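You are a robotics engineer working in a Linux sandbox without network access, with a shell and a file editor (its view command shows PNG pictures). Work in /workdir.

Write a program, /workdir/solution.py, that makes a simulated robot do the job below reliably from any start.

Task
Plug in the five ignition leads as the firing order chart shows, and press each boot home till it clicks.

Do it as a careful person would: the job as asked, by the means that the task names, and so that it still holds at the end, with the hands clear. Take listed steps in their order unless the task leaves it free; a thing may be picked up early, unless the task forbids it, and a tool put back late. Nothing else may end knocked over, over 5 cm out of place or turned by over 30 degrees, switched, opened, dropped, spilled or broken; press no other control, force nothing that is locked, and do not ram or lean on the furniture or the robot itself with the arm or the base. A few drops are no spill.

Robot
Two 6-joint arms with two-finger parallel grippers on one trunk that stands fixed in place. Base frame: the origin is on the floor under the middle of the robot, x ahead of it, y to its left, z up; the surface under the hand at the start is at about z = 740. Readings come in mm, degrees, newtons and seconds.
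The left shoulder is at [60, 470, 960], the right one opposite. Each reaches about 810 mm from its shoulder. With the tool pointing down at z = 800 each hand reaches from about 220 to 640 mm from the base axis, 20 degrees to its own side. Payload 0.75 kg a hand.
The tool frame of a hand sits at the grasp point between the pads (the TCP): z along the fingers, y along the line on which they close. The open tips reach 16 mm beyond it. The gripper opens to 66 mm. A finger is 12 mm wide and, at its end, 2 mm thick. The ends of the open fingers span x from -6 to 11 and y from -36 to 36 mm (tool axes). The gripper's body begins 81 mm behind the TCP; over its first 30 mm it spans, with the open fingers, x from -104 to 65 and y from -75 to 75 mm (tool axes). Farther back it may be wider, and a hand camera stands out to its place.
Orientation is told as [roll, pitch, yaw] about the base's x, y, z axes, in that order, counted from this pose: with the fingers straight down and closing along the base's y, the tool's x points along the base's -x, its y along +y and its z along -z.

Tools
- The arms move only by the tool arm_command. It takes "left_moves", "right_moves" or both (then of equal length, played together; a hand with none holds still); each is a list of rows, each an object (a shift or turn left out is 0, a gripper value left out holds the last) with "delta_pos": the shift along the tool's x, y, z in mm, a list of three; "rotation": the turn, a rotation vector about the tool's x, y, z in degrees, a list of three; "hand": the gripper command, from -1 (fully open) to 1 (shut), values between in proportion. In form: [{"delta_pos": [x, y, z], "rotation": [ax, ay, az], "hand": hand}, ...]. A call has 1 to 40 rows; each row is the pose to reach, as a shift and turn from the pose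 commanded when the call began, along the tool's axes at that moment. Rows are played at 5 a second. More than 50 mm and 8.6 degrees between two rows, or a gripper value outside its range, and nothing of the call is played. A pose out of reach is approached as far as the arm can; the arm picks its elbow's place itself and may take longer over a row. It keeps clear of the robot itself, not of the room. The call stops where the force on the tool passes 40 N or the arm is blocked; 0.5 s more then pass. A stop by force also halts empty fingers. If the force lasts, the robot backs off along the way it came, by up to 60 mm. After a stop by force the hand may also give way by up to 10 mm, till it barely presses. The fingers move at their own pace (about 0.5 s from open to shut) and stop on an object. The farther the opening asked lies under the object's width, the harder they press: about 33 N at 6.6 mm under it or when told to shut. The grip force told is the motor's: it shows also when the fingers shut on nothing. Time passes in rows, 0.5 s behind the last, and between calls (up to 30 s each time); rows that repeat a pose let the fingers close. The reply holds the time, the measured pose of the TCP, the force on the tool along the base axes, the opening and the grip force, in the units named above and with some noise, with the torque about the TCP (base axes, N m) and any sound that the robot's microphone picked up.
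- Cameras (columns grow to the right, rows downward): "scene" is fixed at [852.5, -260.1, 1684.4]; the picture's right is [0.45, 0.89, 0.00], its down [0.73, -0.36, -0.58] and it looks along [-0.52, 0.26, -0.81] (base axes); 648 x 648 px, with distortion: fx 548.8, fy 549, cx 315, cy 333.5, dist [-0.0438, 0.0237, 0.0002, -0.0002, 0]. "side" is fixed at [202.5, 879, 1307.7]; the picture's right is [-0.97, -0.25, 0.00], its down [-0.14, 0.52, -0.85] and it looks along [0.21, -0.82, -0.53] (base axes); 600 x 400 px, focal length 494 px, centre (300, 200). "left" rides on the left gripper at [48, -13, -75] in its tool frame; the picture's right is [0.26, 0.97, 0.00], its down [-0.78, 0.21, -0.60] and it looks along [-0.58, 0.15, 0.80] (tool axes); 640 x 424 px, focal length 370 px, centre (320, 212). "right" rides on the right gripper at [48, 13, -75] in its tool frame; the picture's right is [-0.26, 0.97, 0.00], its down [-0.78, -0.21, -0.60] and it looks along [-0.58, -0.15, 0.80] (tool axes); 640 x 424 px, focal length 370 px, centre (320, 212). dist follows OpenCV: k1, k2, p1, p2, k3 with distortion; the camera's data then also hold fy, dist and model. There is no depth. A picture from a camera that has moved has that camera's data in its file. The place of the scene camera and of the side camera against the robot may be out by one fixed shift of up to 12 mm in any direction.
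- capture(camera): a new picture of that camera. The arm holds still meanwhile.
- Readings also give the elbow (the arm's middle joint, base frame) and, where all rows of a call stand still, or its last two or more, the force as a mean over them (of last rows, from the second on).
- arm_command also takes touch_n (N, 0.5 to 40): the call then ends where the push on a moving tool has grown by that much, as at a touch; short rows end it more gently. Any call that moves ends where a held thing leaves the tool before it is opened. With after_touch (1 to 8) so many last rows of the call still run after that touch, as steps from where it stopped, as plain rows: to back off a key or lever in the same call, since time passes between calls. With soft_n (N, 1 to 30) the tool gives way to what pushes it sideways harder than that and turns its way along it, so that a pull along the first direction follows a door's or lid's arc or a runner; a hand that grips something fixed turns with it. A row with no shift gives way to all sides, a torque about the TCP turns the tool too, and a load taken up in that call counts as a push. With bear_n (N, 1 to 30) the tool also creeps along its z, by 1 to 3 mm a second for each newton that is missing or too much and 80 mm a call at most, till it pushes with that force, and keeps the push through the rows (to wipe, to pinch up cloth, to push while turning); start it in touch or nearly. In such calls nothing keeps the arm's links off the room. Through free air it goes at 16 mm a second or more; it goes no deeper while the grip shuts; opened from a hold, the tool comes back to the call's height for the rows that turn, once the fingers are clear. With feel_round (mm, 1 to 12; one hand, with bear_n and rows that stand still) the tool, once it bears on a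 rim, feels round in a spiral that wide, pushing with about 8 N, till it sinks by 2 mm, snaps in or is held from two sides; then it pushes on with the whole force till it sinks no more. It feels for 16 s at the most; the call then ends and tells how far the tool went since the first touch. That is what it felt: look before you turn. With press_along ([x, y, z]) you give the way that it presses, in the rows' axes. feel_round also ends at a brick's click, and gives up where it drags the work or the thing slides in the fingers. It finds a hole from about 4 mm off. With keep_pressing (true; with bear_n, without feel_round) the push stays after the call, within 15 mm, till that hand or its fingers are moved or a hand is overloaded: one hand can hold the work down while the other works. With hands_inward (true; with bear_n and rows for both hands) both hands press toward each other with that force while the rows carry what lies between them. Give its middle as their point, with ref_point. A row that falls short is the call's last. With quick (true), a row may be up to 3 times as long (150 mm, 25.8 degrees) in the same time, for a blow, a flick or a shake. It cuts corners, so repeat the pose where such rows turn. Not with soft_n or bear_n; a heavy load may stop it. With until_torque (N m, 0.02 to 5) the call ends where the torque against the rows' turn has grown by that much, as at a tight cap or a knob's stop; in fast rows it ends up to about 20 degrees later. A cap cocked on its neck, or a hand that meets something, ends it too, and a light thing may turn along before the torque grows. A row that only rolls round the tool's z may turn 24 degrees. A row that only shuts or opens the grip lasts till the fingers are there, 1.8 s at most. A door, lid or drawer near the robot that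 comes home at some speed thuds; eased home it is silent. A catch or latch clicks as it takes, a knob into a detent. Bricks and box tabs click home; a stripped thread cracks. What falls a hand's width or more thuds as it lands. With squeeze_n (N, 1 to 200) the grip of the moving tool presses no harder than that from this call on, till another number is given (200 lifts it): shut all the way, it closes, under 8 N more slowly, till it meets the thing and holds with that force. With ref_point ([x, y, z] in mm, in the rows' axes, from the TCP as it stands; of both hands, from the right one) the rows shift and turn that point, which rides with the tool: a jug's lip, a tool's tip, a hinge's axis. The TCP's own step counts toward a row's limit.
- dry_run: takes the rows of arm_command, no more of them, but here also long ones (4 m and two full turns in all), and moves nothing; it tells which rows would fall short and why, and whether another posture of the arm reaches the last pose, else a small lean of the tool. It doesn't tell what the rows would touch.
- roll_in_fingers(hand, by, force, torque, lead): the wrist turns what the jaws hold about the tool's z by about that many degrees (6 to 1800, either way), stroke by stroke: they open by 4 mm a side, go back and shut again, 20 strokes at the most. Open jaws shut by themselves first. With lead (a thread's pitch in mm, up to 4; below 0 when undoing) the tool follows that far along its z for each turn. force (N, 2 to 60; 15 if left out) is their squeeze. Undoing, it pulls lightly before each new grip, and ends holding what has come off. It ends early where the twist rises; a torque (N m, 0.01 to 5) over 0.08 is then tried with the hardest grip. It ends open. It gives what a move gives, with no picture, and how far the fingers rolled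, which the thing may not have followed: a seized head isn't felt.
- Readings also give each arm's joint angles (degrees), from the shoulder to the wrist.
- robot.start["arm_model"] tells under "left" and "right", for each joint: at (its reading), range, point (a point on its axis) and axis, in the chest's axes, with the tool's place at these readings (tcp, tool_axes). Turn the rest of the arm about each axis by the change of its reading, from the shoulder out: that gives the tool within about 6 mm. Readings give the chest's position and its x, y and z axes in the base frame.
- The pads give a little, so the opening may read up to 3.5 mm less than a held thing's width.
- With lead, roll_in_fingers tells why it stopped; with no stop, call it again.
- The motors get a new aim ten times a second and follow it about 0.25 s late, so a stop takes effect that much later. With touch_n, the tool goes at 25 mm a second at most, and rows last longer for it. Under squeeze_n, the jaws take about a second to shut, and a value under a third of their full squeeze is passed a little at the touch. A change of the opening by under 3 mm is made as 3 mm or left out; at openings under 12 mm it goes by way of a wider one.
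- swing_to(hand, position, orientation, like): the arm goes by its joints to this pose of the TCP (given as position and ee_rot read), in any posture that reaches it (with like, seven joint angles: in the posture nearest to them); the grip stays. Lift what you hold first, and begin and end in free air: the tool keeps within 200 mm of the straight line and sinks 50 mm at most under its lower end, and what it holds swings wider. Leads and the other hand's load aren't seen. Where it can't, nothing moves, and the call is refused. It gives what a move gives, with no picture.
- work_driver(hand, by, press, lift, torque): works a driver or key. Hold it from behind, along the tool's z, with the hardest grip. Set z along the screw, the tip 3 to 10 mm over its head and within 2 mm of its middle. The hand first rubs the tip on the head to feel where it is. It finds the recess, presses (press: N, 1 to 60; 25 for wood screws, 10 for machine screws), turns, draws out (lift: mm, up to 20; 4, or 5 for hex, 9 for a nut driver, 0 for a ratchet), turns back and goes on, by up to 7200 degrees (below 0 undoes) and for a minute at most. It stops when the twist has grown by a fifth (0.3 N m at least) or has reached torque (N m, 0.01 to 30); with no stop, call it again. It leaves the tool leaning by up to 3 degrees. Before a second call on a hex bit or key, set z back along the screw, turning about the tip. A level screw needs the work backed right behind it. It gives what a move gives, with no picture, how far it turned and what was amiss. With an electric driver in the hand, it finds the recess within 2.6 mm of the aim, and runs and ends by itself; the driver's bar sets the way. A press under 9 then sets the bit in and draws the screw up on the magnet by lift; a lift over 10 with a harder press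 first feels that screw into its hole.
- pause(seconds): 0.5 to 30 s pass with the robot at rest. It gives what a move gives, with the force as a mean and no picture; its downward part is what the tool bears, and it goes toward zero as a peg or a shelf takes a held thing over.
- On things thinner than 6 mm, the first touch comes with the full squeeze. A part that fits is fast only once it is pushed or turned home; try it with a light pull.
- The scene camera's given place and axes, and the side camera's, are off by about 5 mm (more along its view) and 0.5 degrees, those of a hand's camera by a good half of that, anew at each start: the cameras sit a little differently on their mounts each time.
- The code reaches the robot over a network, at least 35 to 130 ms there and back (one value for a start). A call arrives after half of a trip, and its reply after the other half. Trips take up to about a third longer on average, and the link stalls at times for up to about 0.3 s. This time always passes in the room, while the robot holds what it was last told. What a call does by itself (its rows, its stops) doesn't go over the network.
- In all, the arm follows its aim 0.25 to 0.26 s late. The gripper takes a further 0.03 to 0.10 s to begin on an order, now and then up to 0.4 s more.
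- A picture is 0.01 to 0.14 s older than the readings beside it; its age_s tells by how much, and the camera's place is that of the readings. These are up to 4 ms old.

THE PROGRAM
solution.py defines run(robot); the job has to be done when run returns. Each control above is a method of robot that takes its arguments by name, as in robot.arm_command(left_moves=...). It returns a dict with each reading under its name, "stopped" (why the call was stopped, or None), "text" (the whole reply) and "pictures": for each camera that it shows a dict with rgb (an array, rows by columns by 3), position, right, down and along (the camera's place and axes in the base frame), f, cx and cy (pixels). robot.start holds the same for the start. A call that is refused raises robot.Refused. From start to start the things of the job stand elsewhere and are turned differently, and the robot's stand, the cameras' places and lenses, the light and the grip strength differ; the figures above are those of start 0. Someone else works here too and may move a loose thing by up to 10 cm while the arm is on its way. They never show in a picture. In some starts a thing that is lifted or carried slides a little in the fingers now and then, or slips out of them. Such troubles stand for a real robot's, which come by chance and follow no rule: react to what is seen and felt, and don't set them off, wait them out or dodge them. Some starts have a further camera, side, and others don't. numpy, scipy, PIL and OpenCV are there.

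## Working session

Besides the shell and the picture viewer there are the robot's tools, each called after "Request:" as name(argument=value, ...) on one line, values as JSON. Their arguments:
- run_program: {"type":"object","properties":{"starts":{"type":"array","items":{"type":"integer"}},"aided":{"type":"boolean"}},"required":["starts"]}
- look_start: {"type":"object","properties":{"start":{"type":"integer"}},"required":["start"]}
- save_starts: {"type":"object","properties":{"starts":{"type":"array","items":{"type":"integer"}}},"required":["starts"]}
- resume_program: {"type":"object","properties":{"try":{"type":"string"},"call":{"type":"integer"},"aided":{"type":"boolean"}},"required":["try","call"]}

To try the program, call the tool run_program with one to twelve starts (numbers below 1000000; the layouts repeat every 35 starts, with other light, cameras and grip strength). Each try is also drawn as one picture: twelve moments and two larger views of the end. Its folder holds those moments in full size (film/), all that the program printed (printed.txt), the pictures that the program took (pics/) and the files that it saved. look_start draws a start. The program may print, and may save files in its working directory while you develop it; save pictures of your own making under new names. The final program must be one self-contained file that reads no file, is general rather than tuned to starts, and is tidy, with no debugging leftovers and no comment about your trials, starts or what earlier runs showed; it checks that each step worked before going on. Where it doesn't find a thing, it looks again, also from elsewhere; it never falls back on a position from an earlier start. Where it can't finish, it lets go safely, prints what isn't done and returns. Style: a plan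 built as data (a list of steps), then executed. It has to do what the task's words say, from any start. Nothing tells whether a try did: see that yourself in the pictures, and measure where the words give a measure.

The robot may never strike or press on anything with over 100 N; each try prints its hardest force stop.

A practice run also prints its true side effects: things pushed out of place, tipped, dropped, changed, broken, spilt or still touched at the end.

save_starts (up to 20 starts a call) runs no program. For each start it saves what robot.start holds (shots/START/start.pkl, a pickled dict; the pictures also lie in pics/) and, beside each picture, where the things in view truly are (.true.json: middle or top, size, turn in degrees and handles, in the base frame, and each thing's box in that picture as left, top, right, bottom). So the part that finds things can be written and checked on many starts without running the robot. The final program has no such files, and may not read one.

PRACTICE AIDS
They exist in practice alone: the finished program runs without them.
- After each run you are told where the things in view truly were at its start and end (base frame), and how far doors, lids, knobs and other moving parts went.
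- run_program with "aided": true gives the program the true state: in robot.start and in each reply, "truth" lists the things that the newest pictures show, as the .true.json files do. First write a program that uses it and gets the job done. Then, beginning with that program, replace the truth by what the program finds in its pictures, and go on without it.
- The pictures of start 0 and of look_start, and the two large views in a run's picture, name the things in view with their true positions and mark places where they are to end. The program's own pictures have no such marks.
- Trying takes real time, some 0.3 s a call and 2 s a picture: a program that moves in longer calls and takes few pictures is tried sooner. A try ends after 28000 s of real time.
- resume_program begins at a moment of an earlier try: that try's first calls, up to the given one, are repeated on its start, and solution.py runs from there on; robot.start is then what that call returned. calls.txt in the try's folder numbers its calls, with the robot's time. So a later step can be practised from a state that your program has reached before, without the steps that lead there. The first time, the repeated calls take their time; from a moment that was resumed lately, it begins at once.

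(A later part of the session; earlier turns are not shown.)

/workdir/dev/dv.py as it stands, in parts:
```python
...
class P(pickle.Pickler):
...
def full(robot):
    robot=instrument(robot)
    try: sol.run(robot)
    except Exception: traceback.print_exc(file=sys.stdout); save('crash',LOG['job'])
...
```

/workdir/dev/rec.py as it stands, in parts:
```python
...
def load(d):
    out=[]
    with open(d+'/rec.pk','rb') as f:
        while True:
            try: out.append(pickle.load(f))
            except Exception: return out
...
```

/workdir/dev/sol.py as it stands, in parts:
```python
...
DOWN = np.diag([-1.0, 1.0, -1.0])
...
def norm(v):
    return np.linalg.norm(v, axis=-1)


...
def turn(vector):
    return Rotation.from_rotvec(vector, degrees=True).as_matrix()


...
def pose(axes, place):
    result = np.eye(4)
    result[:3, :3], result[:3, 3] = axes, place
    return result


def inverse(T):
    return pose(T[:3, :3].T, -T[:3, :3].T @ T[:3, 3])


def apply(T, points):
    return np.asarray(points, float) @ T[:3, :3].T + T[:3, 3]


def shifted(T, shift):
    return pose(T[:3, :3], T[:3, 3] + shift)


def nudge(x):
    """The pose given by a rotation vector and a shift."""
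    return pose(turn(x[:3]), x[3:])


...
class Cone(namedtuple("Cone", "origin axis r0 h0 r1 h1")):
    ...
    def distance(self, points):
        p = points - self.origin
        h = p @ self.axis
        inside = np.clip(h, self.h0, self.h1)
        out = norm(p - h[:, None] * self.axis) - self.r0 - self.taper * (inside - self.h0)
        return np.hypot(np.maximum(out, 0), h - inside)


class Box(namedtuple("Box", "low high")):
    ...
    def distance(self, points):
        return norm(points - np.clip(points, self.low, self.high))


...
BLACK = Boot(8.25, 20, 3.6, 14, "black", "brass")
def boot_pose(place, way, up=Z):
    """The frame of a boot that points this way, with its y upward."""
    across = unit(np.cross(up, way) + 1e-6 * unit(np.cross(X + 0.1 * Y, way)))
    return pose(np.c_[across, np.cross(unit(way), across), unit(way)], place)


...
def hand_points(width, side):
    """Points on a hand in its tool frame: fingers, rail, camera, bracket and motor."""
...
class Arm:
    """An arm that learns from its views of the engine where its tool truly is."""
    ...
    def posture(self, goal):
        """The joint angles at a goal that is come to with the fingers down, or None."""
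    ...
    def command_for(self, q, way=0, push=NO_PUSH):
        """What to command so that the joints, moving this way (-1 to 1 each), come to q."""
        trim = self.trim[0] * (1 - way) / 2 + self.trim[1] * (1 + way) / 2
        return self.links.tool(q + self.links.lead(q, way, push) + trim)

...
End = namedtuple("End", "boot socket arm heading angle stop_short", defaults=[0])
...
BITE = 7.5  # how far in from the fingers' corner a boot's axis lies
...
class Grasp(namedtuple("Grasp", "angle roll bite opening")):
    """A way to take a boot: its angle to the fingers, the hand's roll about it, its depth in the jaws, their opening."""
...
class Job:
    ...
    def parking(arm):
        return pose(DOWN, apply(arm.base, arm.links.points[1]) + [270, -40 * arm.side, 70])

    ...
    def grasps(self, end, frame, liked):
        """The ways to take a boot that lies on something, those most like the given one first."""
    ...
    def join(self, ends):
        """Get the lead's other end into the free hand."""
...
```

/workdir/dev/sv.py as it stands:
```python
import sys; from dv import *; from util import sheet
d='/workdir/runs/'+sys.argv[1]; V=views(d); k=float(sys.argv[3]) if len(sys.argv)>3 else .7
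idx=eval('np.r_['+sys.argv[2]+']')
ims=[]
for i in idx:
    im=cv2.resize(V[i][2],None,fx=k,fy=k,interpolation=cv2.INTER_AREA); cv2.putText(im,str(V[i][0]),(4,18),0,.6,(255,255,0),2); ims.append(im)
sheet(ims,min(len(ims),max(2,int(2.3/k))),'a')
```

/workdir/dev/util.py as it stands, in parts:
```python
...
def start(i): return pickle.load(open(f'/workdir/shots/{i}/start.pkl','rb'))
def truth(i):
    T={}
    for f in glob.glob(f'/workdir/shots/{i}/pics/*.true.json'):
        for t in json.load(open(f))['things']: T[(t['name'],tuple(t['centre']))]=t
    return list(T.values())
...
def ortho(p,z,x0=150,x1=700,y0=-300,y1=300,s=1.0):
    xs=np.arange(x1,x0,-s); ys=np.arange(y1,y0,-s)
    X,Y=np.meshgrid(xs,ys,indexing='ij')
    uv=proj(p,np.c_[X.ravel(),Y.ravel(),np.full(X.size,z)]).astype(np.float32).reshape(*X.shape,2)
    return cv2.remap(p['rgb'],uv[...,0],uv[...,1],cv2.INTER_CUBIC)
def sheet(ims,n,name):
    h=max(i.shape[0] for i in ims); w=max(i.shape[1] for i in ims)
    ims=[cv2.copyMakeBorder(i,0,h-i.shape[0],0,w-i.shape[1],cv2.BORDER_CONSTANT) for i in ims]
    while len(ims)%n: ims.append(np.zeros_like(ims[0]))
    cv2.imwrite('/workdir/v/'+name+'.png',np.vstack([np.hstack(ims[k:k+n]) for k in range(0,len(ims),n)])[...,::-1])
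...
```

```bash
cd /workdir; sed -n 88,200p runs/035_start50/log.txt | cut -c1-190 | grep -v '^route'
```

```text
 push 5 [ -0.06 -0.99 -15.61] [-3.89 -1.82 5.98]
 push 5 [ 0.39 -0.68 -16.18] [-4.49 -2.57 7.52]
 push 9 [ 0.34 -0.47 -16.81] [-0.72 -1.32 8.54]
 push 13 [ 0.05 -0.91 -21.54] [1.89 1.36 5.17]
 push 13 [ 0.05 -0.86 -22.87] [-0.8 -0.26 9.05]
 push 17 [ 0.23 -1.04 -24.18] [-5.63 -2.91 12.11]
 push 21 [ 0.28 -0.73 -24.92] [-1.94 -1.35 15.14]
 push 25 [ -0.5 -1.78 -34.35] [ 1.91 2.02 11.33]
  [126 arm_command] {'heard': 'snap'}
 push 25 [ -0.62 -1.73 -40.22] [-1.25 0.41 15.92]
pressed well 3 [0. 0. 0.] [ -0.62 -1.73 -40.22] [ -1.81 -0.33 -40.22] snap
== red lead 4 fetch call 130 t=248 cpu=26
v24@132 survey right 40 [(0.29, 0.69, [ -35.82, -282.79, 11.58])]
v25@136 survey left 14 [(0.84, 0.8, [-51.82, 199.87, 8.04])]
v26@140 refind [ 1.74 0.06 -0. -0.26 0.69 0.04] [1.0]
v27@144 refind [-0.13 -0.04 -0. -0.14 0.13 0.03] [0.95]
grasp Grasp(angle=np.int64(67), roll=0, bite=7.5, opening=34.0)
width 14.4
== red lead 4 join call 148 t=270 cpu=26
v28@154 hang [(0.86, [-92.41, 59.69, 132.36], [-0.47, -0.46, -0.75])]
hang offset [ 82.86 48.26 -305.61]
sides 0 [(0.99, 93), (0.98, 82), (0.91, 71), (0.89, 102)]
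v29@158 hang [(0.82, [-122.15, 9.33, 136.54], [-0.46, -0.49, -0.74])]
v30@160 hang [(1.0, [-121.13, 9.85, 136.61], [-0.47, -0.48, -0.74])]
sides 0 [(0.83, 95), (0.82, 105), (0.59, 85), (0.39, 114)]
v31@162 refind [-0.26 0.03 -0. 0.27 1.62 -0.98] [1.0]
v32@168 refind [-0.6 0.11 -0. 0.41 1.97 -1.09] [0.96]
v33@171 refind [-1.75 -0.12 -0. -0.1 2.71 -0.76] [0.75]
width 16.4
== red lead 4 approach call 172 t=317 cpu=32
v34@173 hold left [-2.16 -0.17 0. 0.13 -0.09 0.54] 0.63 [61, 60, 37, 44, 35, 36] 14.4
ways tower 4 [] 69.15 6.71 -19.67
let go [-121.03 178.73 47.03]
red lead 4: the boot sat badly in the left hand
== the hands clear_hands call 177 t=329 cpu=32
== red lead 4 join call 177 t=329 cpu=32
v35@183 hang []
v36@185 hang [(0.55, [-227.08, -36.52, 187.91], [-0.44, -0.17, -0.88])]
hang offset [ 20.48 82.51 -163.45]
sides 0 [(0.91, -78), (0.9, -69), (0.83, -12), (0.8, -2)]
v37@189 hang [(0.91, [-127.59, -40.47, 130.38], [-0.31, 0.2 , -0.93])]
v38@191 hang [(1.0, [-127.41, -39.41, 130.55], [-0.33, 0.2 , -0.92])]
sides 0 [(0.47, -75), (0.46, -85), (0.43, -43), (0.41, -95)]
hang offset [ 6.03 80.82 -167.54]
sides 0 [(0.47, -75), (0.46, -85), (0.43, -43), (0.41, -95)]
sides 20 [(0.44, -75), (0.41, -84), (0.4, -34), (0.38, -23)]
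sides -20 [(0.5, -74), (0.49, -85), (0.45, -95), (0.41, -105)]
sides 40 []
sides -40 [(0.5, -83), (0.47, -94), (0.46, -73), (0.44, -105)]
sides 60 []
sides -60 [(0.45, -103), (0.42, -93), (0.42, -114), (0.38, -82)]
v39@195 hang [(0.79, [-120.34, -25.98, 136.33], [-0.31, 0.19, -0.93])]
v40@197 hang [(1.0, [-119.38, -25.91, 136.17], [-0.33, 0.2 , -0.92])]
sides 0 [(0.51, -74), (0.49, -84), (0.45, -94), (0.45, -43)]
v41@199 refind [-0.14 -0.38 -0. 0.18 0.41 0.04] [0.99]
v42@201 refind [ 9.43 4.72 -63.55 -15.55 -32.96 -19.87] [0.0, 1.0]
v43@204 refind [-1.1 -2.06 -0. -0.61 -0.61 -0.24] [0.0]
width 0.0
red lead 4: the left hand did not close on the boot alone
== the hands clear_hands call 205 t=387 cpu=42
== red lead 4 join call 208 t=396 cpu=42
v44@215 hang []
v45@217 hang []
v46@219 hang []
v47@221 hang [(0.73, [-232.44, -36.01, 170.43], [-0.33, 0.24, -0.91])]
hang offset [ 18.09 86.93 -180.89]
sides 0 [(0.98, -89), (0.95, -99), (0.87, -79), (0.8, -108)]
v48@225 hang [(0.82, [-118.62, -26.9 , 135.62], [-0.31, 0.22, -0.93])]
v49@227 hang [(1.0, [-117.59, -26.92, 135.1 ], [-0.32, 0.23, -0.92])]
sides 0 [(0.98, -88), (0.95, -98), (0.81, -78), (0.79, -107)]
v50@229 refind [ 0.51 0.19 -0. 1.27 1.2 -0.73] [1.0]
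v51@235 refind [ 7.23 6.82 -77.04 -8.75 -25.35 -16.13] [0.0, 0.98]
v52@239 refind [ 0.12 2.33 -0. 0.97 -2.33 0.04] [0.0]
```

```bash
cd /workdir/dev; python3 sv.py 035_start50 '25,28,29,30,31,33,36,39,40,41,42,43' .5
```

```text
(no output)
```

View /workdir/v/a.png

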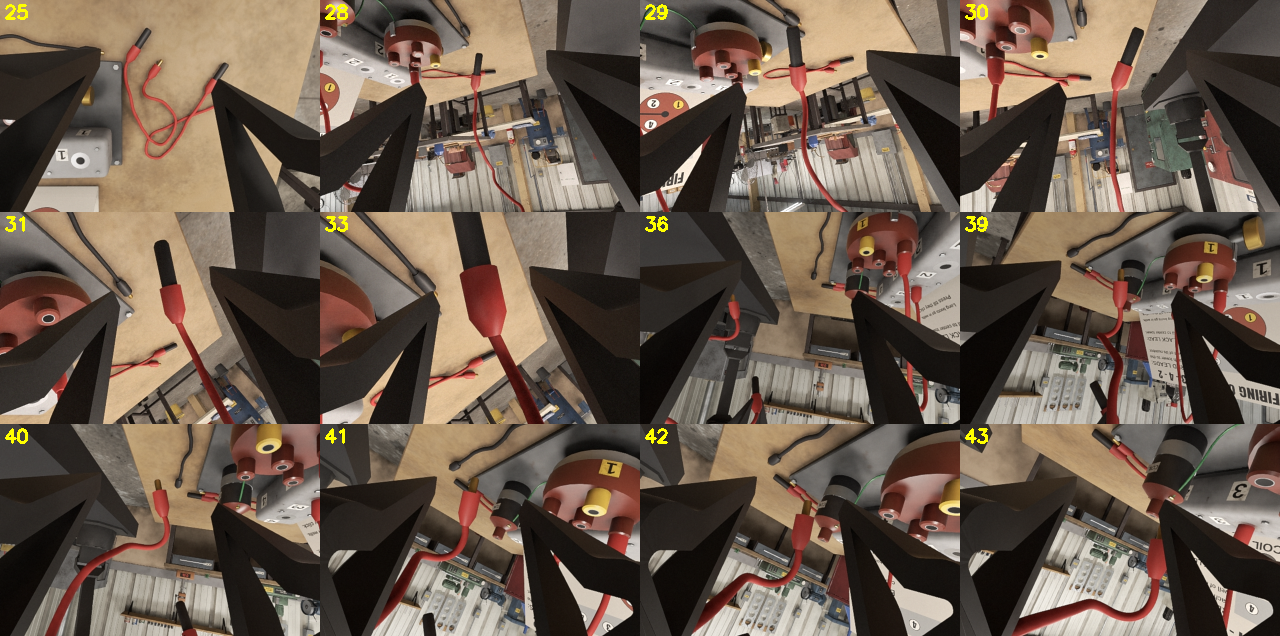

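View /workdir/runs/035_start50/film.png

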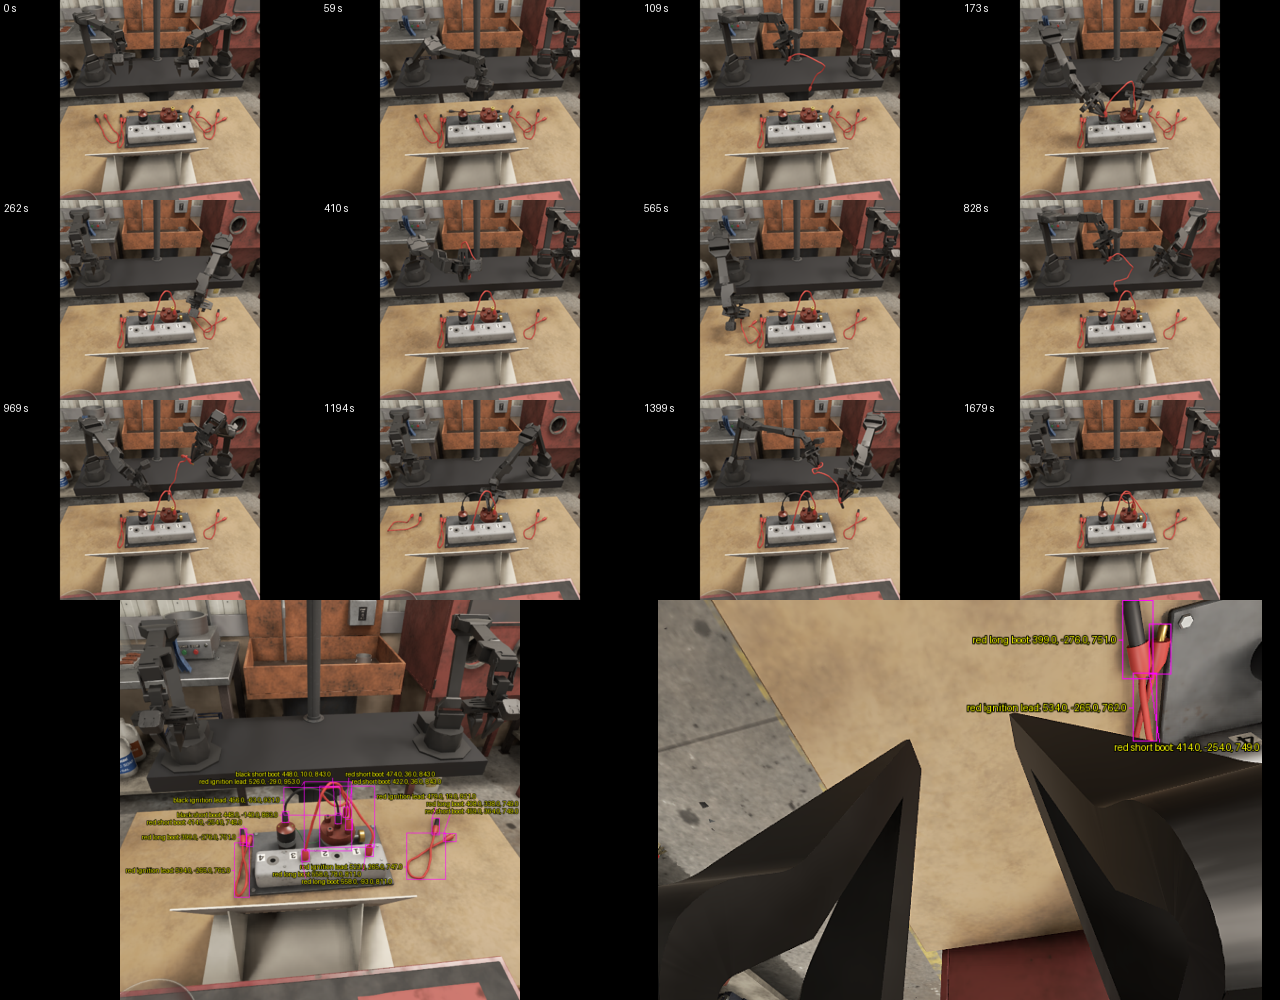

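```bash
cd /workdir; sed -n 240,300p runs/035_start51/log.txt | cut -c1-230 | grep -v '^route'; echo; sed -n 165,205p runs/035_start55/log.txt | cut -c1-230 | grep -v '^route'
```

```text
 push 17 [ 0.33 0.37 -25.09] [-3.09 -3.34 14.87]
 push 21 [ 0.01 0.24 -30.99] [ 1.31 1.44 11.41]
 push 21 [ 0.02 0.21 -35.64] [ 2.37 2.59 11.24]
  [272 arm_command] {'heard': 'snap'}
 push 21 [ 0.2 0.27 -40.82] [ 0.74 1.39 11.49]
pressed well 4 [0. 0. 0.] [ 0.2 0.27 -40.82] [ 0.33 -0.08 -40.82] snap
== black lead fetch call 276 t=556 cpu=51
v56@278 survey left 14 [(0.55, 0.88, [-82.97, 57.53, 7.98])]
v57@290 survey right 14 [(0, 0.95, [-141.52, -246.96, 8.04])]
v58@307 survey left 14 []
v59@310 survey right 14 []
v60@322 refind [-0.96 -0.57 0. -0.33 3.55 1.07] [0.88]
v61@331 refind [ 0.91 -0.07 0. -0.43 -1.96 -0.76] [0.89]
  [333 arm_command] {'left hand out of reach, approached as far as the arm can': "row 2 (row 2: the arm would meet the robot's body; short by 4.0 mm and 1.0 degrees)"}
black lead: the left arm was stopped: out of reach
== the hands clear_hands call 333 t=596 cpu=53
  [335 arm_command] {'left hand out of reach, approached as far as the arm can': "row 1 (row 1: the arm would meet the robot's body; short by 26.0 mm and 1.0 degrees)"}
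the hands: the left arm was stopped: out of reach
== the hands clear_hands call 335 t=598 cpu=53
== black lead fetch call 337 t=618 cpu=53
v62@339 survey left 14 [(0, 0.83, [-82.93, 57.58, 8.53])]
v63@356 survey right 14 [(0, 0.94, [-141.5 , -246.97, 7.75])]
v64@372 survey left 14 [(0, 0.59, [-82.18, 57.16, 8.58])]
v65@388 survey right 14 [(0, 0.75, [-141.67, -246.5 , 8.17]), (0, 0.75, [-82.42, 56.4 , 8.18])]
v66@406 survey left 14 []
v67@409 survey right 14 [(0.56, 0.74, [-141.13, -247.04, 9.21])]
v68@429 refind [-1.4 0.33 -0. 0.32 -0.61 -0.22] [1.0]
v69@434 refind [-0.46 0.09 -0. 0.14 -0.24 0.27] [0.98]
  [437 arm_command] {'right hand out of reach, approached as far as the arm can': "row 1 (row 1: the arm would meet the robot's body; short by 5.0 mm and 0.0 degrees)"}
black lead: the right arm was stopped: out of reach
== the hands clear_hands call 437 t=674 cpu=56
== black lead fetch call 441 t=684 cpu=56
v70@443 survey left 14 [(0, 0.8, [-82.34, 57.72, 7.79])]
v71@457 survey right 14 [(0, 0.92, [-141.5 , -247.17, 7.93])]

 push 21 [ 0.4 -0.16 -30.81] [1.29 3.32 9.35]
 push 21 [ -0.11 -0.1 -37.11] [-0.32 3.22 9.29]
  [221 arm_command] {'heard': 'snap'}
 push 21 [ 0.61 0.16 -40.47] [-2.66 -1.27 15.79]
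pressed well 4 [0. 0. 0.] [ 0.61 0.16 -40.47] [ 0.38 -0.5 -40.47] snap
== black lead fetch call 225 t=437 cpu=35
v38@227 survey left 14 [(0, 0.27, [-86.45, -4.85, 7.17])]
v39@231 survey right 14 [(0.7, 1.0, [-131.36, -307.95, 8.94])]
v40@235 survey left 14 []
v41@242 refind [ 0.45 -0.62 -0. 0.36 0.69 0.09] [0.98]
v42@248 refind [-0.59 0.26 -0. -0.11 -0.21 0.51] [0.88]
  [250 arm_command] {'right hand out of reach, approached as far as the arm can': "row 1 (row 1: the arm would meet the robot's body; short by 4.0 mm and 0.0 degrees)"}
black lead: the right arm was stopped: out of reach
== the hands clear_hands call 250 t=469 cpu=36
== black lead fetch call 254 t=478 cpu=36
v43@256 survey left 14 [(0, 0.37, [-86.5 , -4.71, 6.94])]
v44@259 survey right 14 [(0.22, 0.98, [-131.59, -307.92, 9.11])]
v45@270 survey right 14 [(0.16, 0.68, [-131.49, -308.06, 8.79])]
v46@287 survey left 14 [(0, 0.76, [-86.87, -1.79, 7.32])]
v47@290 survey right 14 [(0.91, 0.94, [-87.13, -1.95, 9.7 ]), (0.24, 0.92, [-131.17, -307.07, 9.76])]
black lead: there is no room to take the boot
== the hands clear_hands call 300 t=0 cpu=38
== black lead fetch call 301 t=520 cpu=38
```

```bash
cd /workdir/dev; python3 - <<'E'
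import rec,numpy as np,re
for s in (50,51,43,55):
    R=rec.load(f'/workdir/runs/035_start{s}'); out=[]; prev=None
    for k,(n,kw,r) in enumerate(R):
        if n=='arm_command' and 'touch_n' in kw:
            st=r.get('stopped'); out.append(('L' if 'left_moves' in kw else '')+('R' if 'right_moves' in kw else '')+(':'+re.search(r'row (\d+)',st)[1] if st else ''))
    print(s,' '.join(out))
R=rec.load('/workdir/runs/035_start55')
for k,(n,kw,r) in enumerate(R):
    if any('out of reach' in key for key in r): print(k,n,{a:b for a,b in r.items() if 'reach' in a},np.round(r['right_position']),np.round(r['right_ee_rot'])); print('  prev dry', [ {a:str(b)[:200] for a,b in x[2].items() if not a.startswith(('left_','right_','chest','time'))} for x in R[k-3:k] if x[0]=='dry_run'][-1:])
E
```

```text
50 L R LR R L LR:1 LR:1 LR:1 LR:1 LR:1 LR:1 LR:1 LR:9 LR:1 LR:1 LR:1 LR:1 LR:1 LR:1 LR:1 LR:1 LR R L
51 L R LR L R L L R L L R:1 R:1 R:1 R:1 R L R L:1 L:1 L L L:1 L:1 L L:1 L L L L LR:3 LR:1 LR:1 LR LR R L LR R L
43 L R LR L R L:1 L:1 L:1 L:1 L:1 L:1 L:1 L:1 L:1 L:1 L:1 L R L:1 L:1 L:1
55 L R LR L R L:1 L:1 L:1 L:1 L:1 L:1 L:1 L:1 L:1 L:1 L:1 L L:1 L:1 L:1
250 arm_command {'right hand out of reach, approached as far as the arm can': "row 1 (row 1: the arm would meet the robot's body; short by 4.0 mm and 0.0 degrees)"} [ 224. -189.  764.] [12. 22. 91.]
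  prev dry [{'stopped': 'None', 'every row is in reach': ''}]
418 arm_command {'right hand out of reach, approached as far as the arm can': "row 1 (row 1: the arm would meet the robot's body; short by 6.0 mm and 0.0 degrees)"} [ 226. -187.  765.] [12. 22. 91.]
  prev dry [{'stopped': 'None', 'every row is in reach': ''}]
```

```bash
cd /workdir/dev; python3 - <<'E'
import rec,numpy as np,re,collections
C=collections.Counter(); ex={}
for s in (51,43,55):
    R=rec.load(f'/workdir/runs/035_start{s}')
    for k,(n,kw,r) in enumerate(R):
        for a,b in r.items():
            if isinstance(b,str) and 'short by' in b or 'short' in a:
                t=a+': '+str(b); m=re.findall(r'short by ([\d.]+) mm',t); ex[(n,re.sub(r'[\d.]+','N',t))]=t
                if m: C[n,min(map(float,m))]+=1
print(sorted(C.items())[:40])
for k,v in list(ex.items())[:8]: print(k[0],v[:420])
R=rec.load('/workdir/runs/035_start55')
for k in range(246,252):
    n,kw,r=R[k]; rows=kw.get('right_moves',[]); print(k,n,np.round(r.get('right_position',0),1),[ (np.round(x['delta_pos'],1).tolist(),np.round(x['rotation'],1).tolist()) for x in rows][:4], r.get('stopped'))
E
```

```text
[(('arm_command', 3.0), 1), (('arm_command', 4.0), 3), (('arm_command', 5.0), 1), (('arm_command', 6.0), 1), (('arm_command', 7.0), 1), (('arm_command', 8.0), 2), (('arm_command', 9.0), 1), (('arm_command', 11.0), 1), (('arm_command', 26.0), 1), (('dry_run', 3.0), 14), (('dry_run', 4.0), 24), (('dry_run', 5.0), 41), (('dry_run', 6.0), 53), (('dry_run', 7.0), 36), (('dry_run', 8.0), 24), (('dry_run', 9.0), 43), (('dry_run', 10.0), 28), (('dry_run', 11.0), 48), (('dry_run', 12.0), 69), (('dry_run', 13.0), 30), (('dry_run', 14.0), 49), (('dry_run', 15.0), 48), (('dry_run', 16.0), 35), (('dry_run', 17.0), 87), (('dry_run', 18.0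), 83), (('dry_run', 19.0), 33), (('dry_run', 20.0), 84), (('dry_run', 21.0), 46), (('dry_run', 22.0), 44), (('dry_run', 23.0), 99), (('dry_run', 24.0), 55), (('dry_run', 25.0), 49), (('dry_run', 26.0), 70), (('dry_run', 27.0), 30), (('dry_run', 28.0), 38), (('dry_run', 29.0), 61), (('dry_run', 30.0), 51), (('dry_run', 31.0), 60), (('dry_run', 32.0), 48), (('dry_run', 33.0), 38)]
arm_command right hand out of reach, approached as far as the arm can: row 6 (row 6: the arm can't take that pose from this posture; short by 7.0 mm and 2.0 degrees)
dry_run left hand would fall short: row 2 (row 2: the arm would meet the robot's body; short by 13.0 mm and 0.0 degrees; no clear posture reaches the last pose from here; it does with the tool turned by [1.0, 15.0, 0.0] degrees about the base axes)
dry_run right hand would fall short: row 2 (row 2: the arm would meet the robot's body; short by 5.0 mm and 0.0 degrees; no clear posture reaches the last pose from here; it does with the tool turned by [0.0, 14.0, -6.0] degrees about the base axes)
dry_run right hand would fall short: row 2 (row 2: the arm would meet the robot's body; short by 8.0 mm and 0.0 degrees; no clear posture reaches the last pose from here; it does with the tool turned by [-11.0, 10.0, -3.0] degrees about the base axes)
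dry_run right hand would fall short: row 2 (row 2: the arm would meet the robot's body; short by 45.0 mm and 0.0 degrees; no clear posture reaches the last pose from here)
dry_run right hand would fall short: row 2 (row 2: the arm would meet the robot's body; short by 7.0 mm and 0.0 degrees; no clear posture reaches the last pose from here; it does with the tool turned by [-11.0, 10.0, 0.0] degrees about the base axes)
arm_command left hand out of reach, approached as far as the arm can: row 2 (row 2: the arm would meet the robot's body; short by 8.0 mm and 2.0 degrees)
arm_command right hand out of reach, approached as far as the arm can: row 1 (row 1: the arm would meet the robot's body; short by 6.0 mm and 0.0 degrees)
246 arm_command [ 232.4 -188.   784. ] [([-12.1, 4.9, 18.7], [4.2, -3.9, 1.9]), ([-24.4, 7.8, 39.6], [7.8, -7.5, 3.5]), ([-24.4, 7.8, 39.6], [7.8, -7.5, 3.5]), ([-24.4, 7.8, 39.6], [7.8, -7.5, 3.5])] None
247 arm_command [ 231.3 -189.9  785.6] [([2.5, 2.8, -2.1], [0.5, 0.2, -0.1]), ([2.5, 2.8, -2.1], [0.5, 0.2, -0.1]), ([2.5, 2.8, -2.1], [0.5, 0.2, -0.1]), ([0.9, 0.9, 0.1], [-0.1, 0.2, -0.0])] None
248 capture 0 [] None
249 dry_run 0 [([19.0, -1.3, -44.4], [0.1, 0.7, 0.2]), ([-10.6, 3.9, 25.5], [-0.1, 0.6, -0.3])] None
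250 arm_command [ 224.3 -189.   764.3] [([-8.8, 6.1, 32.0], [-0.9, 1.6, -0.0]), ([-8.8, 6.1, 32.0], [-0.9, 1.6, -0.0]), ([-8.8, 6.1, 32.0], [-0.9, 1.6, -0.0]), ([-10.6, 0.9, 24.9], [-0.1, 0.6, -0.3])] None
251 arm_command [ 223.8 -189.7  763. ] [([0.0, 0.0, 0.0], [0.0, 0.0, 0.0]), ([0.0, 0.0, 0.0], [0.0, 0.0, 0.0]), ([0.0, 0.0, 0.0], [0.0, 0.0, 0.0]), ([0.0, 0.0, 0.0], [0.0, 0.0, 0.0])] None
```

```bash
cd /workdir/dev; cat > t19.py <<'E'
from dv import *
S=[]
for s in ('035_start51','035_start43','035_start55','034_start43','034_start55','034_start45'):
    R=rec.load(f'/workdir/runs/{s}'); cmd={'left':None,'right':None}; W={}
    for k,(n,kw,r) in enumerate(R):
        if n=='swing_to': cmd[kw['hand']]=pose(Rotation.from_euler('xyz',kw['orientation'],degrees=True).as_matrix()@DOWN,kw['position'])
        for h in cmd:
            rows=kw.get(h+'_moves')
            if rows and cmd[h] is not None:
                T=cmd[h]@nudge(np.r_[rows[-1]['rotation'],rows[-1]['delta_pos']])
                if n=='dry_run':
                    t=' '.join(str(v) for a,v in r.items() if 'short' in a)
                    m=re.search(r"row 2: the arm would meet the robot's body; short by ([\d.]+)",t)
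                    if not t or m and 'row 1' not in t: S.append((T,h,W[h],float(m[1]) if m else 0,1-2*0-rows[-1]['hand']))
                else: cmd[h]=None if r.get('stopped') or any('out of reach' in a for a in r) else T
            W[h]=r.get(h+'_grip_width',W.get(h))
pickle.dump(S,open('dry.pk','wb')); print(len(S),sum(s[3]>0 for s in S))
slab=Box((-260,-600,770),(180,600,830))
for w in (22,66):
    d=np.array([slab.distance(apply(T,hand_points(w,1 if h=='left' else -1))).min() for T,h,*_ in S]); sh=np.array([s[3] for s in S])
    print(w,'ok',np.percentile(d[sh==0],[0,2,10,25,50]),'short',np.percentile(d[sh>0],[25,50,90,98,100]), 'short<8',np.percentile(d[(sh>0)&(sh<8)],[0,10,50,90,100]))
E
python3 t19.py
```

```text
2664 2246
22 ok [ 6.66  8.62 12.   14.77 18.09] short [ 9.21 11.62 15.96 18.39 22.77] short<8 [ 2.7   9.82 13.45 17.9  22.77]
66 ok [0.   0.   0.   1.89 4.7 ] short [0.   0.   0.   3.14 6.48] short<8 [0.   0.   0.   3.16 6.39]
```

```bash
cd /workdir/dev; cat > t20.py <<'E'
from dv import *
from scipy.optimize import minimize
S=pickle.load(open('dry.pk','rb')); T=np.array([s[0] for s in S]); sh=np.array([s[3] for s in S]); y=sh>0
print('widths now',np.unique(np.round([s[2] for s in S],-1),return_counts=True),'asked',np.unique(np.round([s[4]*33 for s in S],-1),return_counts=True))
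def edge(P,X0=180,Z0=830):
    dx,dz=P[...,0]-X0,P[...,2]-Z0
    return np.hypot(np.maximum(dx,0),np.maximum(dz,0))+np.minimum(np.maximum(dx,dz),0)
def world(p): return np.einsum('nij,kj->nki',T[:,:3,:3],p)+T[:,None,:3,3]
def box(p):
    g=np.linspace(0,1,7); pts=np.array([(p[0]+(p[1]-p[0])*a,s*p[2],p[3]+(p[4]-p[3])*b) for a in g for b in g for s in(1,-1) if a in(0,1) or b in (0,1)])
    return edge(world(pts)).min(1)-p[5]
def sph(p): return edge(world(np.array([(p[0],s*p[1],p[2]) for s in(1,0,-1)]))).min(1)-p[3]
for f,x0 in((box,[-32,32,55,-111,-81,12]),(box,[-20,20,70,-111,-81,5]),(sph,[0,40,-96,40])):
    def loss(p):
        d=f(p); return np.logaddexp(0,np.where(y,d,-d)/1.0)@np.where(y,1,3)
    r=minimize(loss,x0,method='Nelder-Mead',options=dict(maxfev=700)); d=f(r.x)
    print(f.__name__,r.x,round(r.fun),'ok wrong',(d[~y]<0).mean(),'short wrong',(d[y]>0).mean(),np.percentile(d[~y],[0,2,10]),np.percentile(d[y],[90,98,100]))
E
python3 t20.py
```

```text
widths now (array([20., 30., 70.]), array([  26,   89, 2549])) asked (array([20., 30., 70.]), array([  26,   89, 2549]))
box [  20.34   71.05    9.57 -115.98 -100.3    74.08] 1570 ok wrong 0.15550239234449761 short wrong 0.097506678539626 [-12.54  -8.47  -1.9 ] [-0.03  4.36  8.74]
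box [-13.15  26.88  56.98 -88.28 -54.55  11.57] 3191 ok wrong 0.2511961722488038 short wrong 0.16651825467497774 [-17.04 -13.06  -4.84] [ 2.88  5.79 16.01]
sph [ -0.    -0.   -90.03  73.78] 1932 ok wrong 0.20574162679425836 short wrong 0.11843276936776491 [-16.9   -9.17  -2.94] [ 0.51  4.5  13.52]
```

```bash
cd /workdir/dev; cat >> t20.py <<'E'
side=np.array([1 if s[1]=='left' else -1 for s in S])
def sp(c,r,X0,Z0,ys=0):
    P=np.einsum('nij,nj->ni',T[:,:3,:3],np.c_[np.full(len(T),c[0]),c[1]*(side if ys else np.ones(len(T))),np.full(len(T),c[2])])+T[:,:3,3]
    return edge(P,X0,Z0)-r
def multi(p):
    X0,Z0=180,830
    return np.min([sp((p[0],0,p[1]),p[2],X0,Z0),sp((p[3],p[4],p[5]),p[6],X0,Z0,1),sp((p[7],0,p[8]),p[9],X0,Z0),sp((p[10],0,p[11]),p[12],X0,Z0)],axis=0)
def loss(p):
    d=multi(p); return np.logaddexp(0,np.where(y,d,-d)/1.0)@np.where(y,1,3)
rng=np.random.default_rng(0); res=[]
for k in range(12):
    x0=np.array([0,-95,70,48,-13,-80,40,-75,-100,45,0,-40,40.])+rng.normal(0,10,13)*(k>0)
    r=minimize(loss,x0,method='Powell'); r=minimize(loss,r.x,method='BFGS'); res.append((r.fun,r.x))
for f,x in sorted(res,key=lambda r:r[0])[:4]:
    d=multi(x); print(round(f),np.round(x),(d[~y]<0).mean(),(d[y]>0).mean())
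E
sed -i 's/^for f,x0 in((box.*$/for f,x0 in():/' t20.py; python3 t20.py
```

```text
widths now (array([20., 30., 70.]), array([  26,   89, 2549])) asked (array([20., 30., 70.]), array([  26,   89, 2549]))
633 [ -31. -125.   72.   -5.  -65.  -81.   12.    2. -123.   83.   -2.  -27.   48.] 0.07177033492822966 0.05209260908281389
636 [  15. -131.   92.  -10.  -59.  -83.   16.  -32. -101.   47.   -2.  -27.   48.] 0.08133971291866028 0.04986642920747997
640 [ 120. -131.   89.   -4.  -65.  -81.   12.  -12. -119.   77.   -2.  -26.   48.] 0.08373205741626795 0.052983081032947466
703 [  -2. -127.   84.   -3.  -12.  -21.   35.   30. -145.  107.   27.  -71.   27.] 0.10526315789473684 0.06010685663401603
```

```bash
cd /workdir/dev; cat > t21.py <<'E'
from util import *
from sol import *
import sol,time,sys
sol.note=lambda *a:None
bases=pickle.load(open('bases.pk','rb'))
SLAB=Box((-260,-600,770),(180,600,830)); M={}
def gapf(T): return (SLAB.distance(apply(T,[(0,0,-27),(0,0,-123)]))-[48,83]).min()
def may(s,a,g):
    g=shifted(g,3*X); qs=[s.posture(a),s.posture(g)]; way=np.clip((qs[1]-qs[0])/.5,-1,1)
    return min(gapf(s.command_for(qs[0])),gapf(s.command_for(qs[1])),gapf(s.command_for(qs[1],way*M['lead'])))>M['m']
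Arm.may_reach=may
for i in map(int,sys.argv[1:]):
    st=start(i)
    class Rb: start=st
    job=Job(Rb); job.arms=[Arm(Rb,h,bases[i]) for h in('left','right')]; job.arms[0].other,job.arms[1].other=job.arms[::-1]
    for a in job.arms: a.q=a.posture(job.parking(a))
    T=truth(i); leads=[t for t in T if 'lead' in t['name']]; out=[]; t0=time.time()
    B=[t for t in T if 'black short' in t['name']]
    if min(t['centre'][0] for t in B)>250: continue
    for t in B:
        boot=BLACK
        c=np.array(t['centre']); L=min((l for l in leads if l['name'][:3]==t['name'][:3]),key=lambda l:min(norm(np.array(l['corners'])-c)))
        w=turn(Z*(t['yaw']+90))@X
        if w@(c-L['centre'])<0: w=-w
        fr=boot_pose(apply(bases[i],c+w*8),w); fr[2,3]=max(fr[2,3],boot.radius)
        s=f'{c[:2].astype(int)}'
        for a in job.arms:
            e=End(boot,'coil',a,0,55); b=Grasp(e.angle,0,BITE,28)
            if abs(c[1]-470*a.side)>620: continue
            s+=' '+a.name[0].upper()
            for M['lead'],M['m'] in((1,8),(1,0),(0,-3)):
                g=next(job.grasps(e,fr,b),None)
                s+=('-' if g is None else f'[{g.angle},{g.roll},{g.bite}]')
                if g is not None: break
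        out.append(s)
    print(i,int(inverse(bases[i])[0,3]),' | '.join(out),flush=True)
E
(python3 t21.py $(seq 0 17) > /tmp/o1 & python3 t21.py $(seq 18 34) > /tmp/o2; wait); cat /tmp/o1 /tmp/o2
```

```text
0 406 [225 229] L[62,20,2.8] | [231 -85] L[55,-20,2.8] R[55,-20,2.8]
8 346 [201 157] L--- | [ 245 -154] R[62,-16,3.8]
10 340 [206 220] L--- | [199 -94] L--- R---
14 392 [296  80] L[55,0,7.5] R[55,0,7.5] | [ 244 -229] R[55,-8,5]
16 351 [266 119] L-[67,0,7.5] R-[67,0,7.5] | [ 206 -189] R--[55,-20,2.8]
19 397 [235 126] L[58,12,5] R[58,12,5] | [ 266 -186] R[67,0,7.5]
20 336 [262 110] L--- R--- | [ 216 -201] R-[55,-16,3.8]
21 402 [280 169] L[55,0,7.5] | [ 241 -142] L[55,-8,5] R[58,-8,5]
23 383 [239  22] L[67,12,5] R[55,16,3.8] | [ 241 -292] R[55,-16,3.8]
33 391 [272 -20] L[75,0,7.5] R[67,0,7.5] | [ 221 -329] R-[55,-16,3.8]
```

```bash
cd /workdir; awk '/== black lead fetch/{f=1} /== red lead 1 fetch/{f=0} f' runs/034_start45/log.txt | grep -v '^route\| push' | cut -c1-170 | head -40; cd dev; python3 - <<'E'
from util import *
ims=[]
for i in (10,20,16,8):
    p=start(i)['pictures']['scene']; ims.append(ortho(p,746,x0=150,x1=470,y0=-300,y1=330,s=1.0))
sheet(ims,2,'a')
E
```

```text
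== black lead fetch call 339 t=556 cpu=47
v65@341 survey left 14 [(0, 0.87, [-142.64, 207.39, 6.93])]
v66@351 survey right 14 [(0, 0.23, [-149.37, -100.02, 8.16])]
v67@357 survey left 14 []
v68@360 survey right 14 []
v69@363 survey left 14 [(0, 0.48, [-142.39, 207.03, 7.93])]
v70@373 survey right 14 [(0, 0.8, [-149.46, -101.73, 8.11])]
v71@379 survey left 14 [(0, 0.74, [-142.61, 207.41, 7.51])]
v72@388 survey right 14 [(0, 0.7, [-149.64, -102.71, 7.93])]
v73@394 survey left 14 [(0, 0.28, [-143.02, 203.93, 7.13])]
v74@404 survey right 14 []
v75@406 survey left 14 []
v76@408 survey right 14 []
v77@411 survey left 14 []
v78@414 survey right 14 []
v79@417 survey left 14 []
v80@420 survey right 14 []
v81@423 survey left 14 []
v82@426 survey right 14 []
survey left 14 [(0.0, 0.9, [-142.43, 208.53, 4.02])]
survey left 14 [(0.0, 0.9, [-142.43, 208.53, 4.02])]
survey right 14 [(0.0, 0.32, [-149.35, -101.83, 6.26])]
survey right 14 [(0.0, 0.32, [-149.35, -101.83, 6.26])]
survey left 14 [(0.1, 0.33, [-143.23, 208.56, 12.5 ])]
survey left 14 [(0.22, 0.33, [-143.23, 208.56, 12.5 ])]
survey right 14 []
survey right 14 []
survey left 14 [(0.0, 0.58, [-135.83, 222.2 , -13.97])]
survey left 14 [(0.0, 0.58, [-135.83, 222.2 , -13.97])]
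survey right 14 [(0.0, 0.78, [-149.41, -101.84, 7.11])]
survey right 14 [(0.0, 0.78, [-149.41, -101.84, 7.11])]
survey left 14 [(0.0, 0.74, [-142.43, 207.4 , 8.66])]
survey left 14 [(0.0, 0.74, [-142.43, 207.4 , 8.66])]
survey right 14 [(0.0, 0.6, [-154.75, -85.53, -24.94]), (0.3, 0.22, [ -55.66, -488.98, -42.96])]
survey right 14 [(0.0, 0.6, [-154.75, -85.53, -24.94]), (0.15, 0.22, [ -55.66, -488.98, -42.96])]
survey left 14 [(0.17, 0.6, [-143.37, 206.2 , 4.6 ])]
survey left 14 [(0.39, 0.6, [-143.37, 206.2 , 4.6 ])]
survey right 14 []
survey right 14 []
survey left 14 []
```

View /workdir/v/a.png

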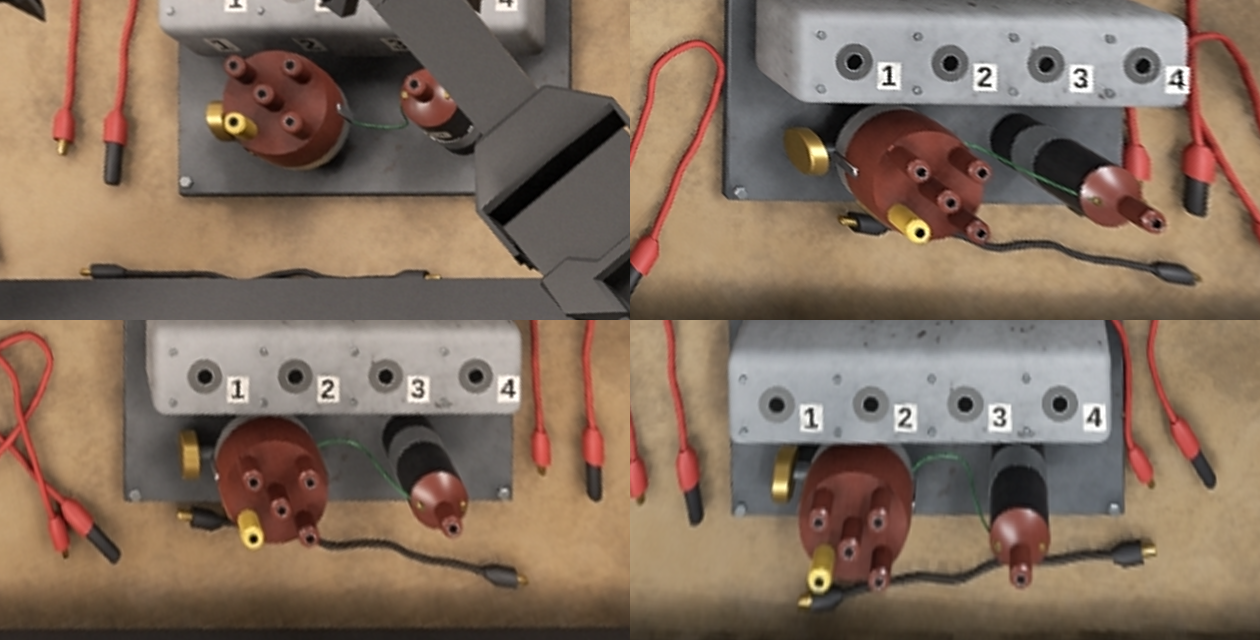

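```bash
cd /workdir; awk '/== black lead fetch/{f=1} /== red lead 1 fetch/{f=0} f' runs/034_start45/log.txt | grep -v '^route\| push\|survey' | cut -c1-170 | head -16; cd dev; python3 - <<'E'
from dv import *
R=rec.load('/workdir/runs/034_start45')
for k in range(430,560):
    n,kw,r=R[k]
    if n=='arm_command' and 'left_moves' in kw and r['left_position'][2]<800: print(k,r['left_position'],r['left_ee_rot'],r['left_grip_width'])
E
```

```text
== black lead fetch call 339 t=556 cpu=47
v83@543 refind [-39.93 -10.32 -0.15 -3.32 10.43 -4.06] [0.31, 0.6]
v84@547 refind [ 4.87 3.15 -0. 0.58 -1.2 0.77] [0.93]
grasp Grasp(angle=np.int64(72), roll=16, bite=3.8, opening=22.0)
width 15.3
== black lead join call 552 t=769 cpu=127
v85@557 hang [(0.98, [-118.92, 43.67, 138.26], [-0. , -0.3 , -0.95]), (0.27, [-97.85, 115.66, 217.13], [-0.09, -0.22, -0.97])]
hang offset [ 193.05 -0.29 -177.23]
v86@559 hang [(1.0, [-119.57, 40.87, 140. ], [ 0. , -0.29, -0.96])]
v87@561 hang [(0.91, [-120.08, 40.34, 139.95], [ 0. , -0.28, -0.96])]
options [(0.69, 122), (0.67, 101), (0.56, 112), (0.53, 50), (0.51, 40)]
v88@563 refind [-0.95 0.03 0. 0.07 0.54 0.32] [0.57]
v89@568 refind [-0.63 0.5 -0. -0.06 0.16 -0.01] [0.46]
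v90@572 refind [-0.73 -0.29 0. -0.31 0.12 -0.22] [0.57, 0.28]
width 14.6
== black lead approach call 573 t=807 cpu=133
546 [219.4, 202.4, 784.7] [-23.0, 20.0, -106.1] 22.0
549 [210.4, 207.4, 759.5] [-17.8, 15.8, -101.6] 22.0
550 [209.5, 208.4, 758.9] [-17.8, 16.0, -101.4] 22.0
551 [209.2, 208.4, 759.2] [-17.8, 16.1, -101.4] 15.3
```

```bash
cd /workdir/dev; cat > t22.py <<'E'
from dv import *
S=[s for s in pickle.load(open('dry.pk','rb')) if s[2]<40]
slab=Box((-260,-600,770),(180,600,830)); rows=[]
for T,h,w,sh,_ in S:
    P=hand_points(2*round(w/2),1 if h=='left' else -1); d=slab.distance(apply(T,P)); f=P[:,2]>-79
    if d.min()<30: rows.append((sh,round(w),round(d[f].min()),round(d[~f].min()),round(slab.distance(apply(T,[(0,0,-123)]))[0])))
print(' '.join(str(r).replace(' ','') for r in sorted(rows)))
E
python3 t22.py
```

```text
(0,21,37,16,84) (0,21,40,17,84) (0,22,13,12,79) (0,22,13,14,85) (0,22,14,14,85) (0,22,18,13,83) (0,22,20,8,80) (0,22,20,15,85) (0,22,23,10,82) (0,22,24,13,84) (0,22,34,15,88) (0,22,34,15,88) (0,22,34,15,88) (0,22,35,15,89) (0,22,35,16,89) (0,34,8,9,85) (0,34,9,9,80) (0,34,10,11,87) (0,34,12,8,84) (0,34,13,9,85) (0,34,14,8,79) (0,34,18,8,82) (0,34,20,7,84) (0,34,20,7,84) (0,34,20,9,84) (0,34,22,5,84) (0,34,23,6,84) (0,34,28,9,87) (0,34,28,9,88) (0,34,29,10,88) (0,34,29,10,88) (0,34,29,10,89) (0,34,29,43,111) (0,34,40,21,99) (0,34,42,21,98) (4.0,22,13,8,79) (4.0,34,4,7,77) (4.0,34,9,5,81) (4.0,34,18,4,81) (4.0,34,19,4,81) (4.0,34,24,5,84) (4.0,34,25,6,85) (4.0,34,25,6,85) (4.0,34,26,7,86) (5.0,22,12,7,79) (5.0,34,8,3,78) (5.0,34,9,4,79) (5.0,34,15,4,78) (6.0,34,5,3,76) (6.0,34,7,6,80) (6.0,34,18,1,79) (6.0,34,34,10,82) (7.0,22,9,3,74) (7.0,22,9,3,74) (7.0,22,17,9,79) (7.0,34,9,2,77) (7.0,34,10,3,78) (7.0,34,14,1,76) (8.0,22,10,3,73) (8.0,22,15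,7,77) (8.0,34,7,3,79) (9.0,21,40,16,81) (10.0,34,6,0,75) (11.0,22,9,2,73) (11.0,34,3,1,73) (12.0,34,2,5,75) (13.0,34,4,0,72) (14.0,21,40,15,79) (15.0,34,31,8,81) (16.0,34,1,10,76) (22.0,34,31,7,78) (24.0,34,31,6,76) (28.0,34,27,1,71) (30.0,34,27,1,69)
```

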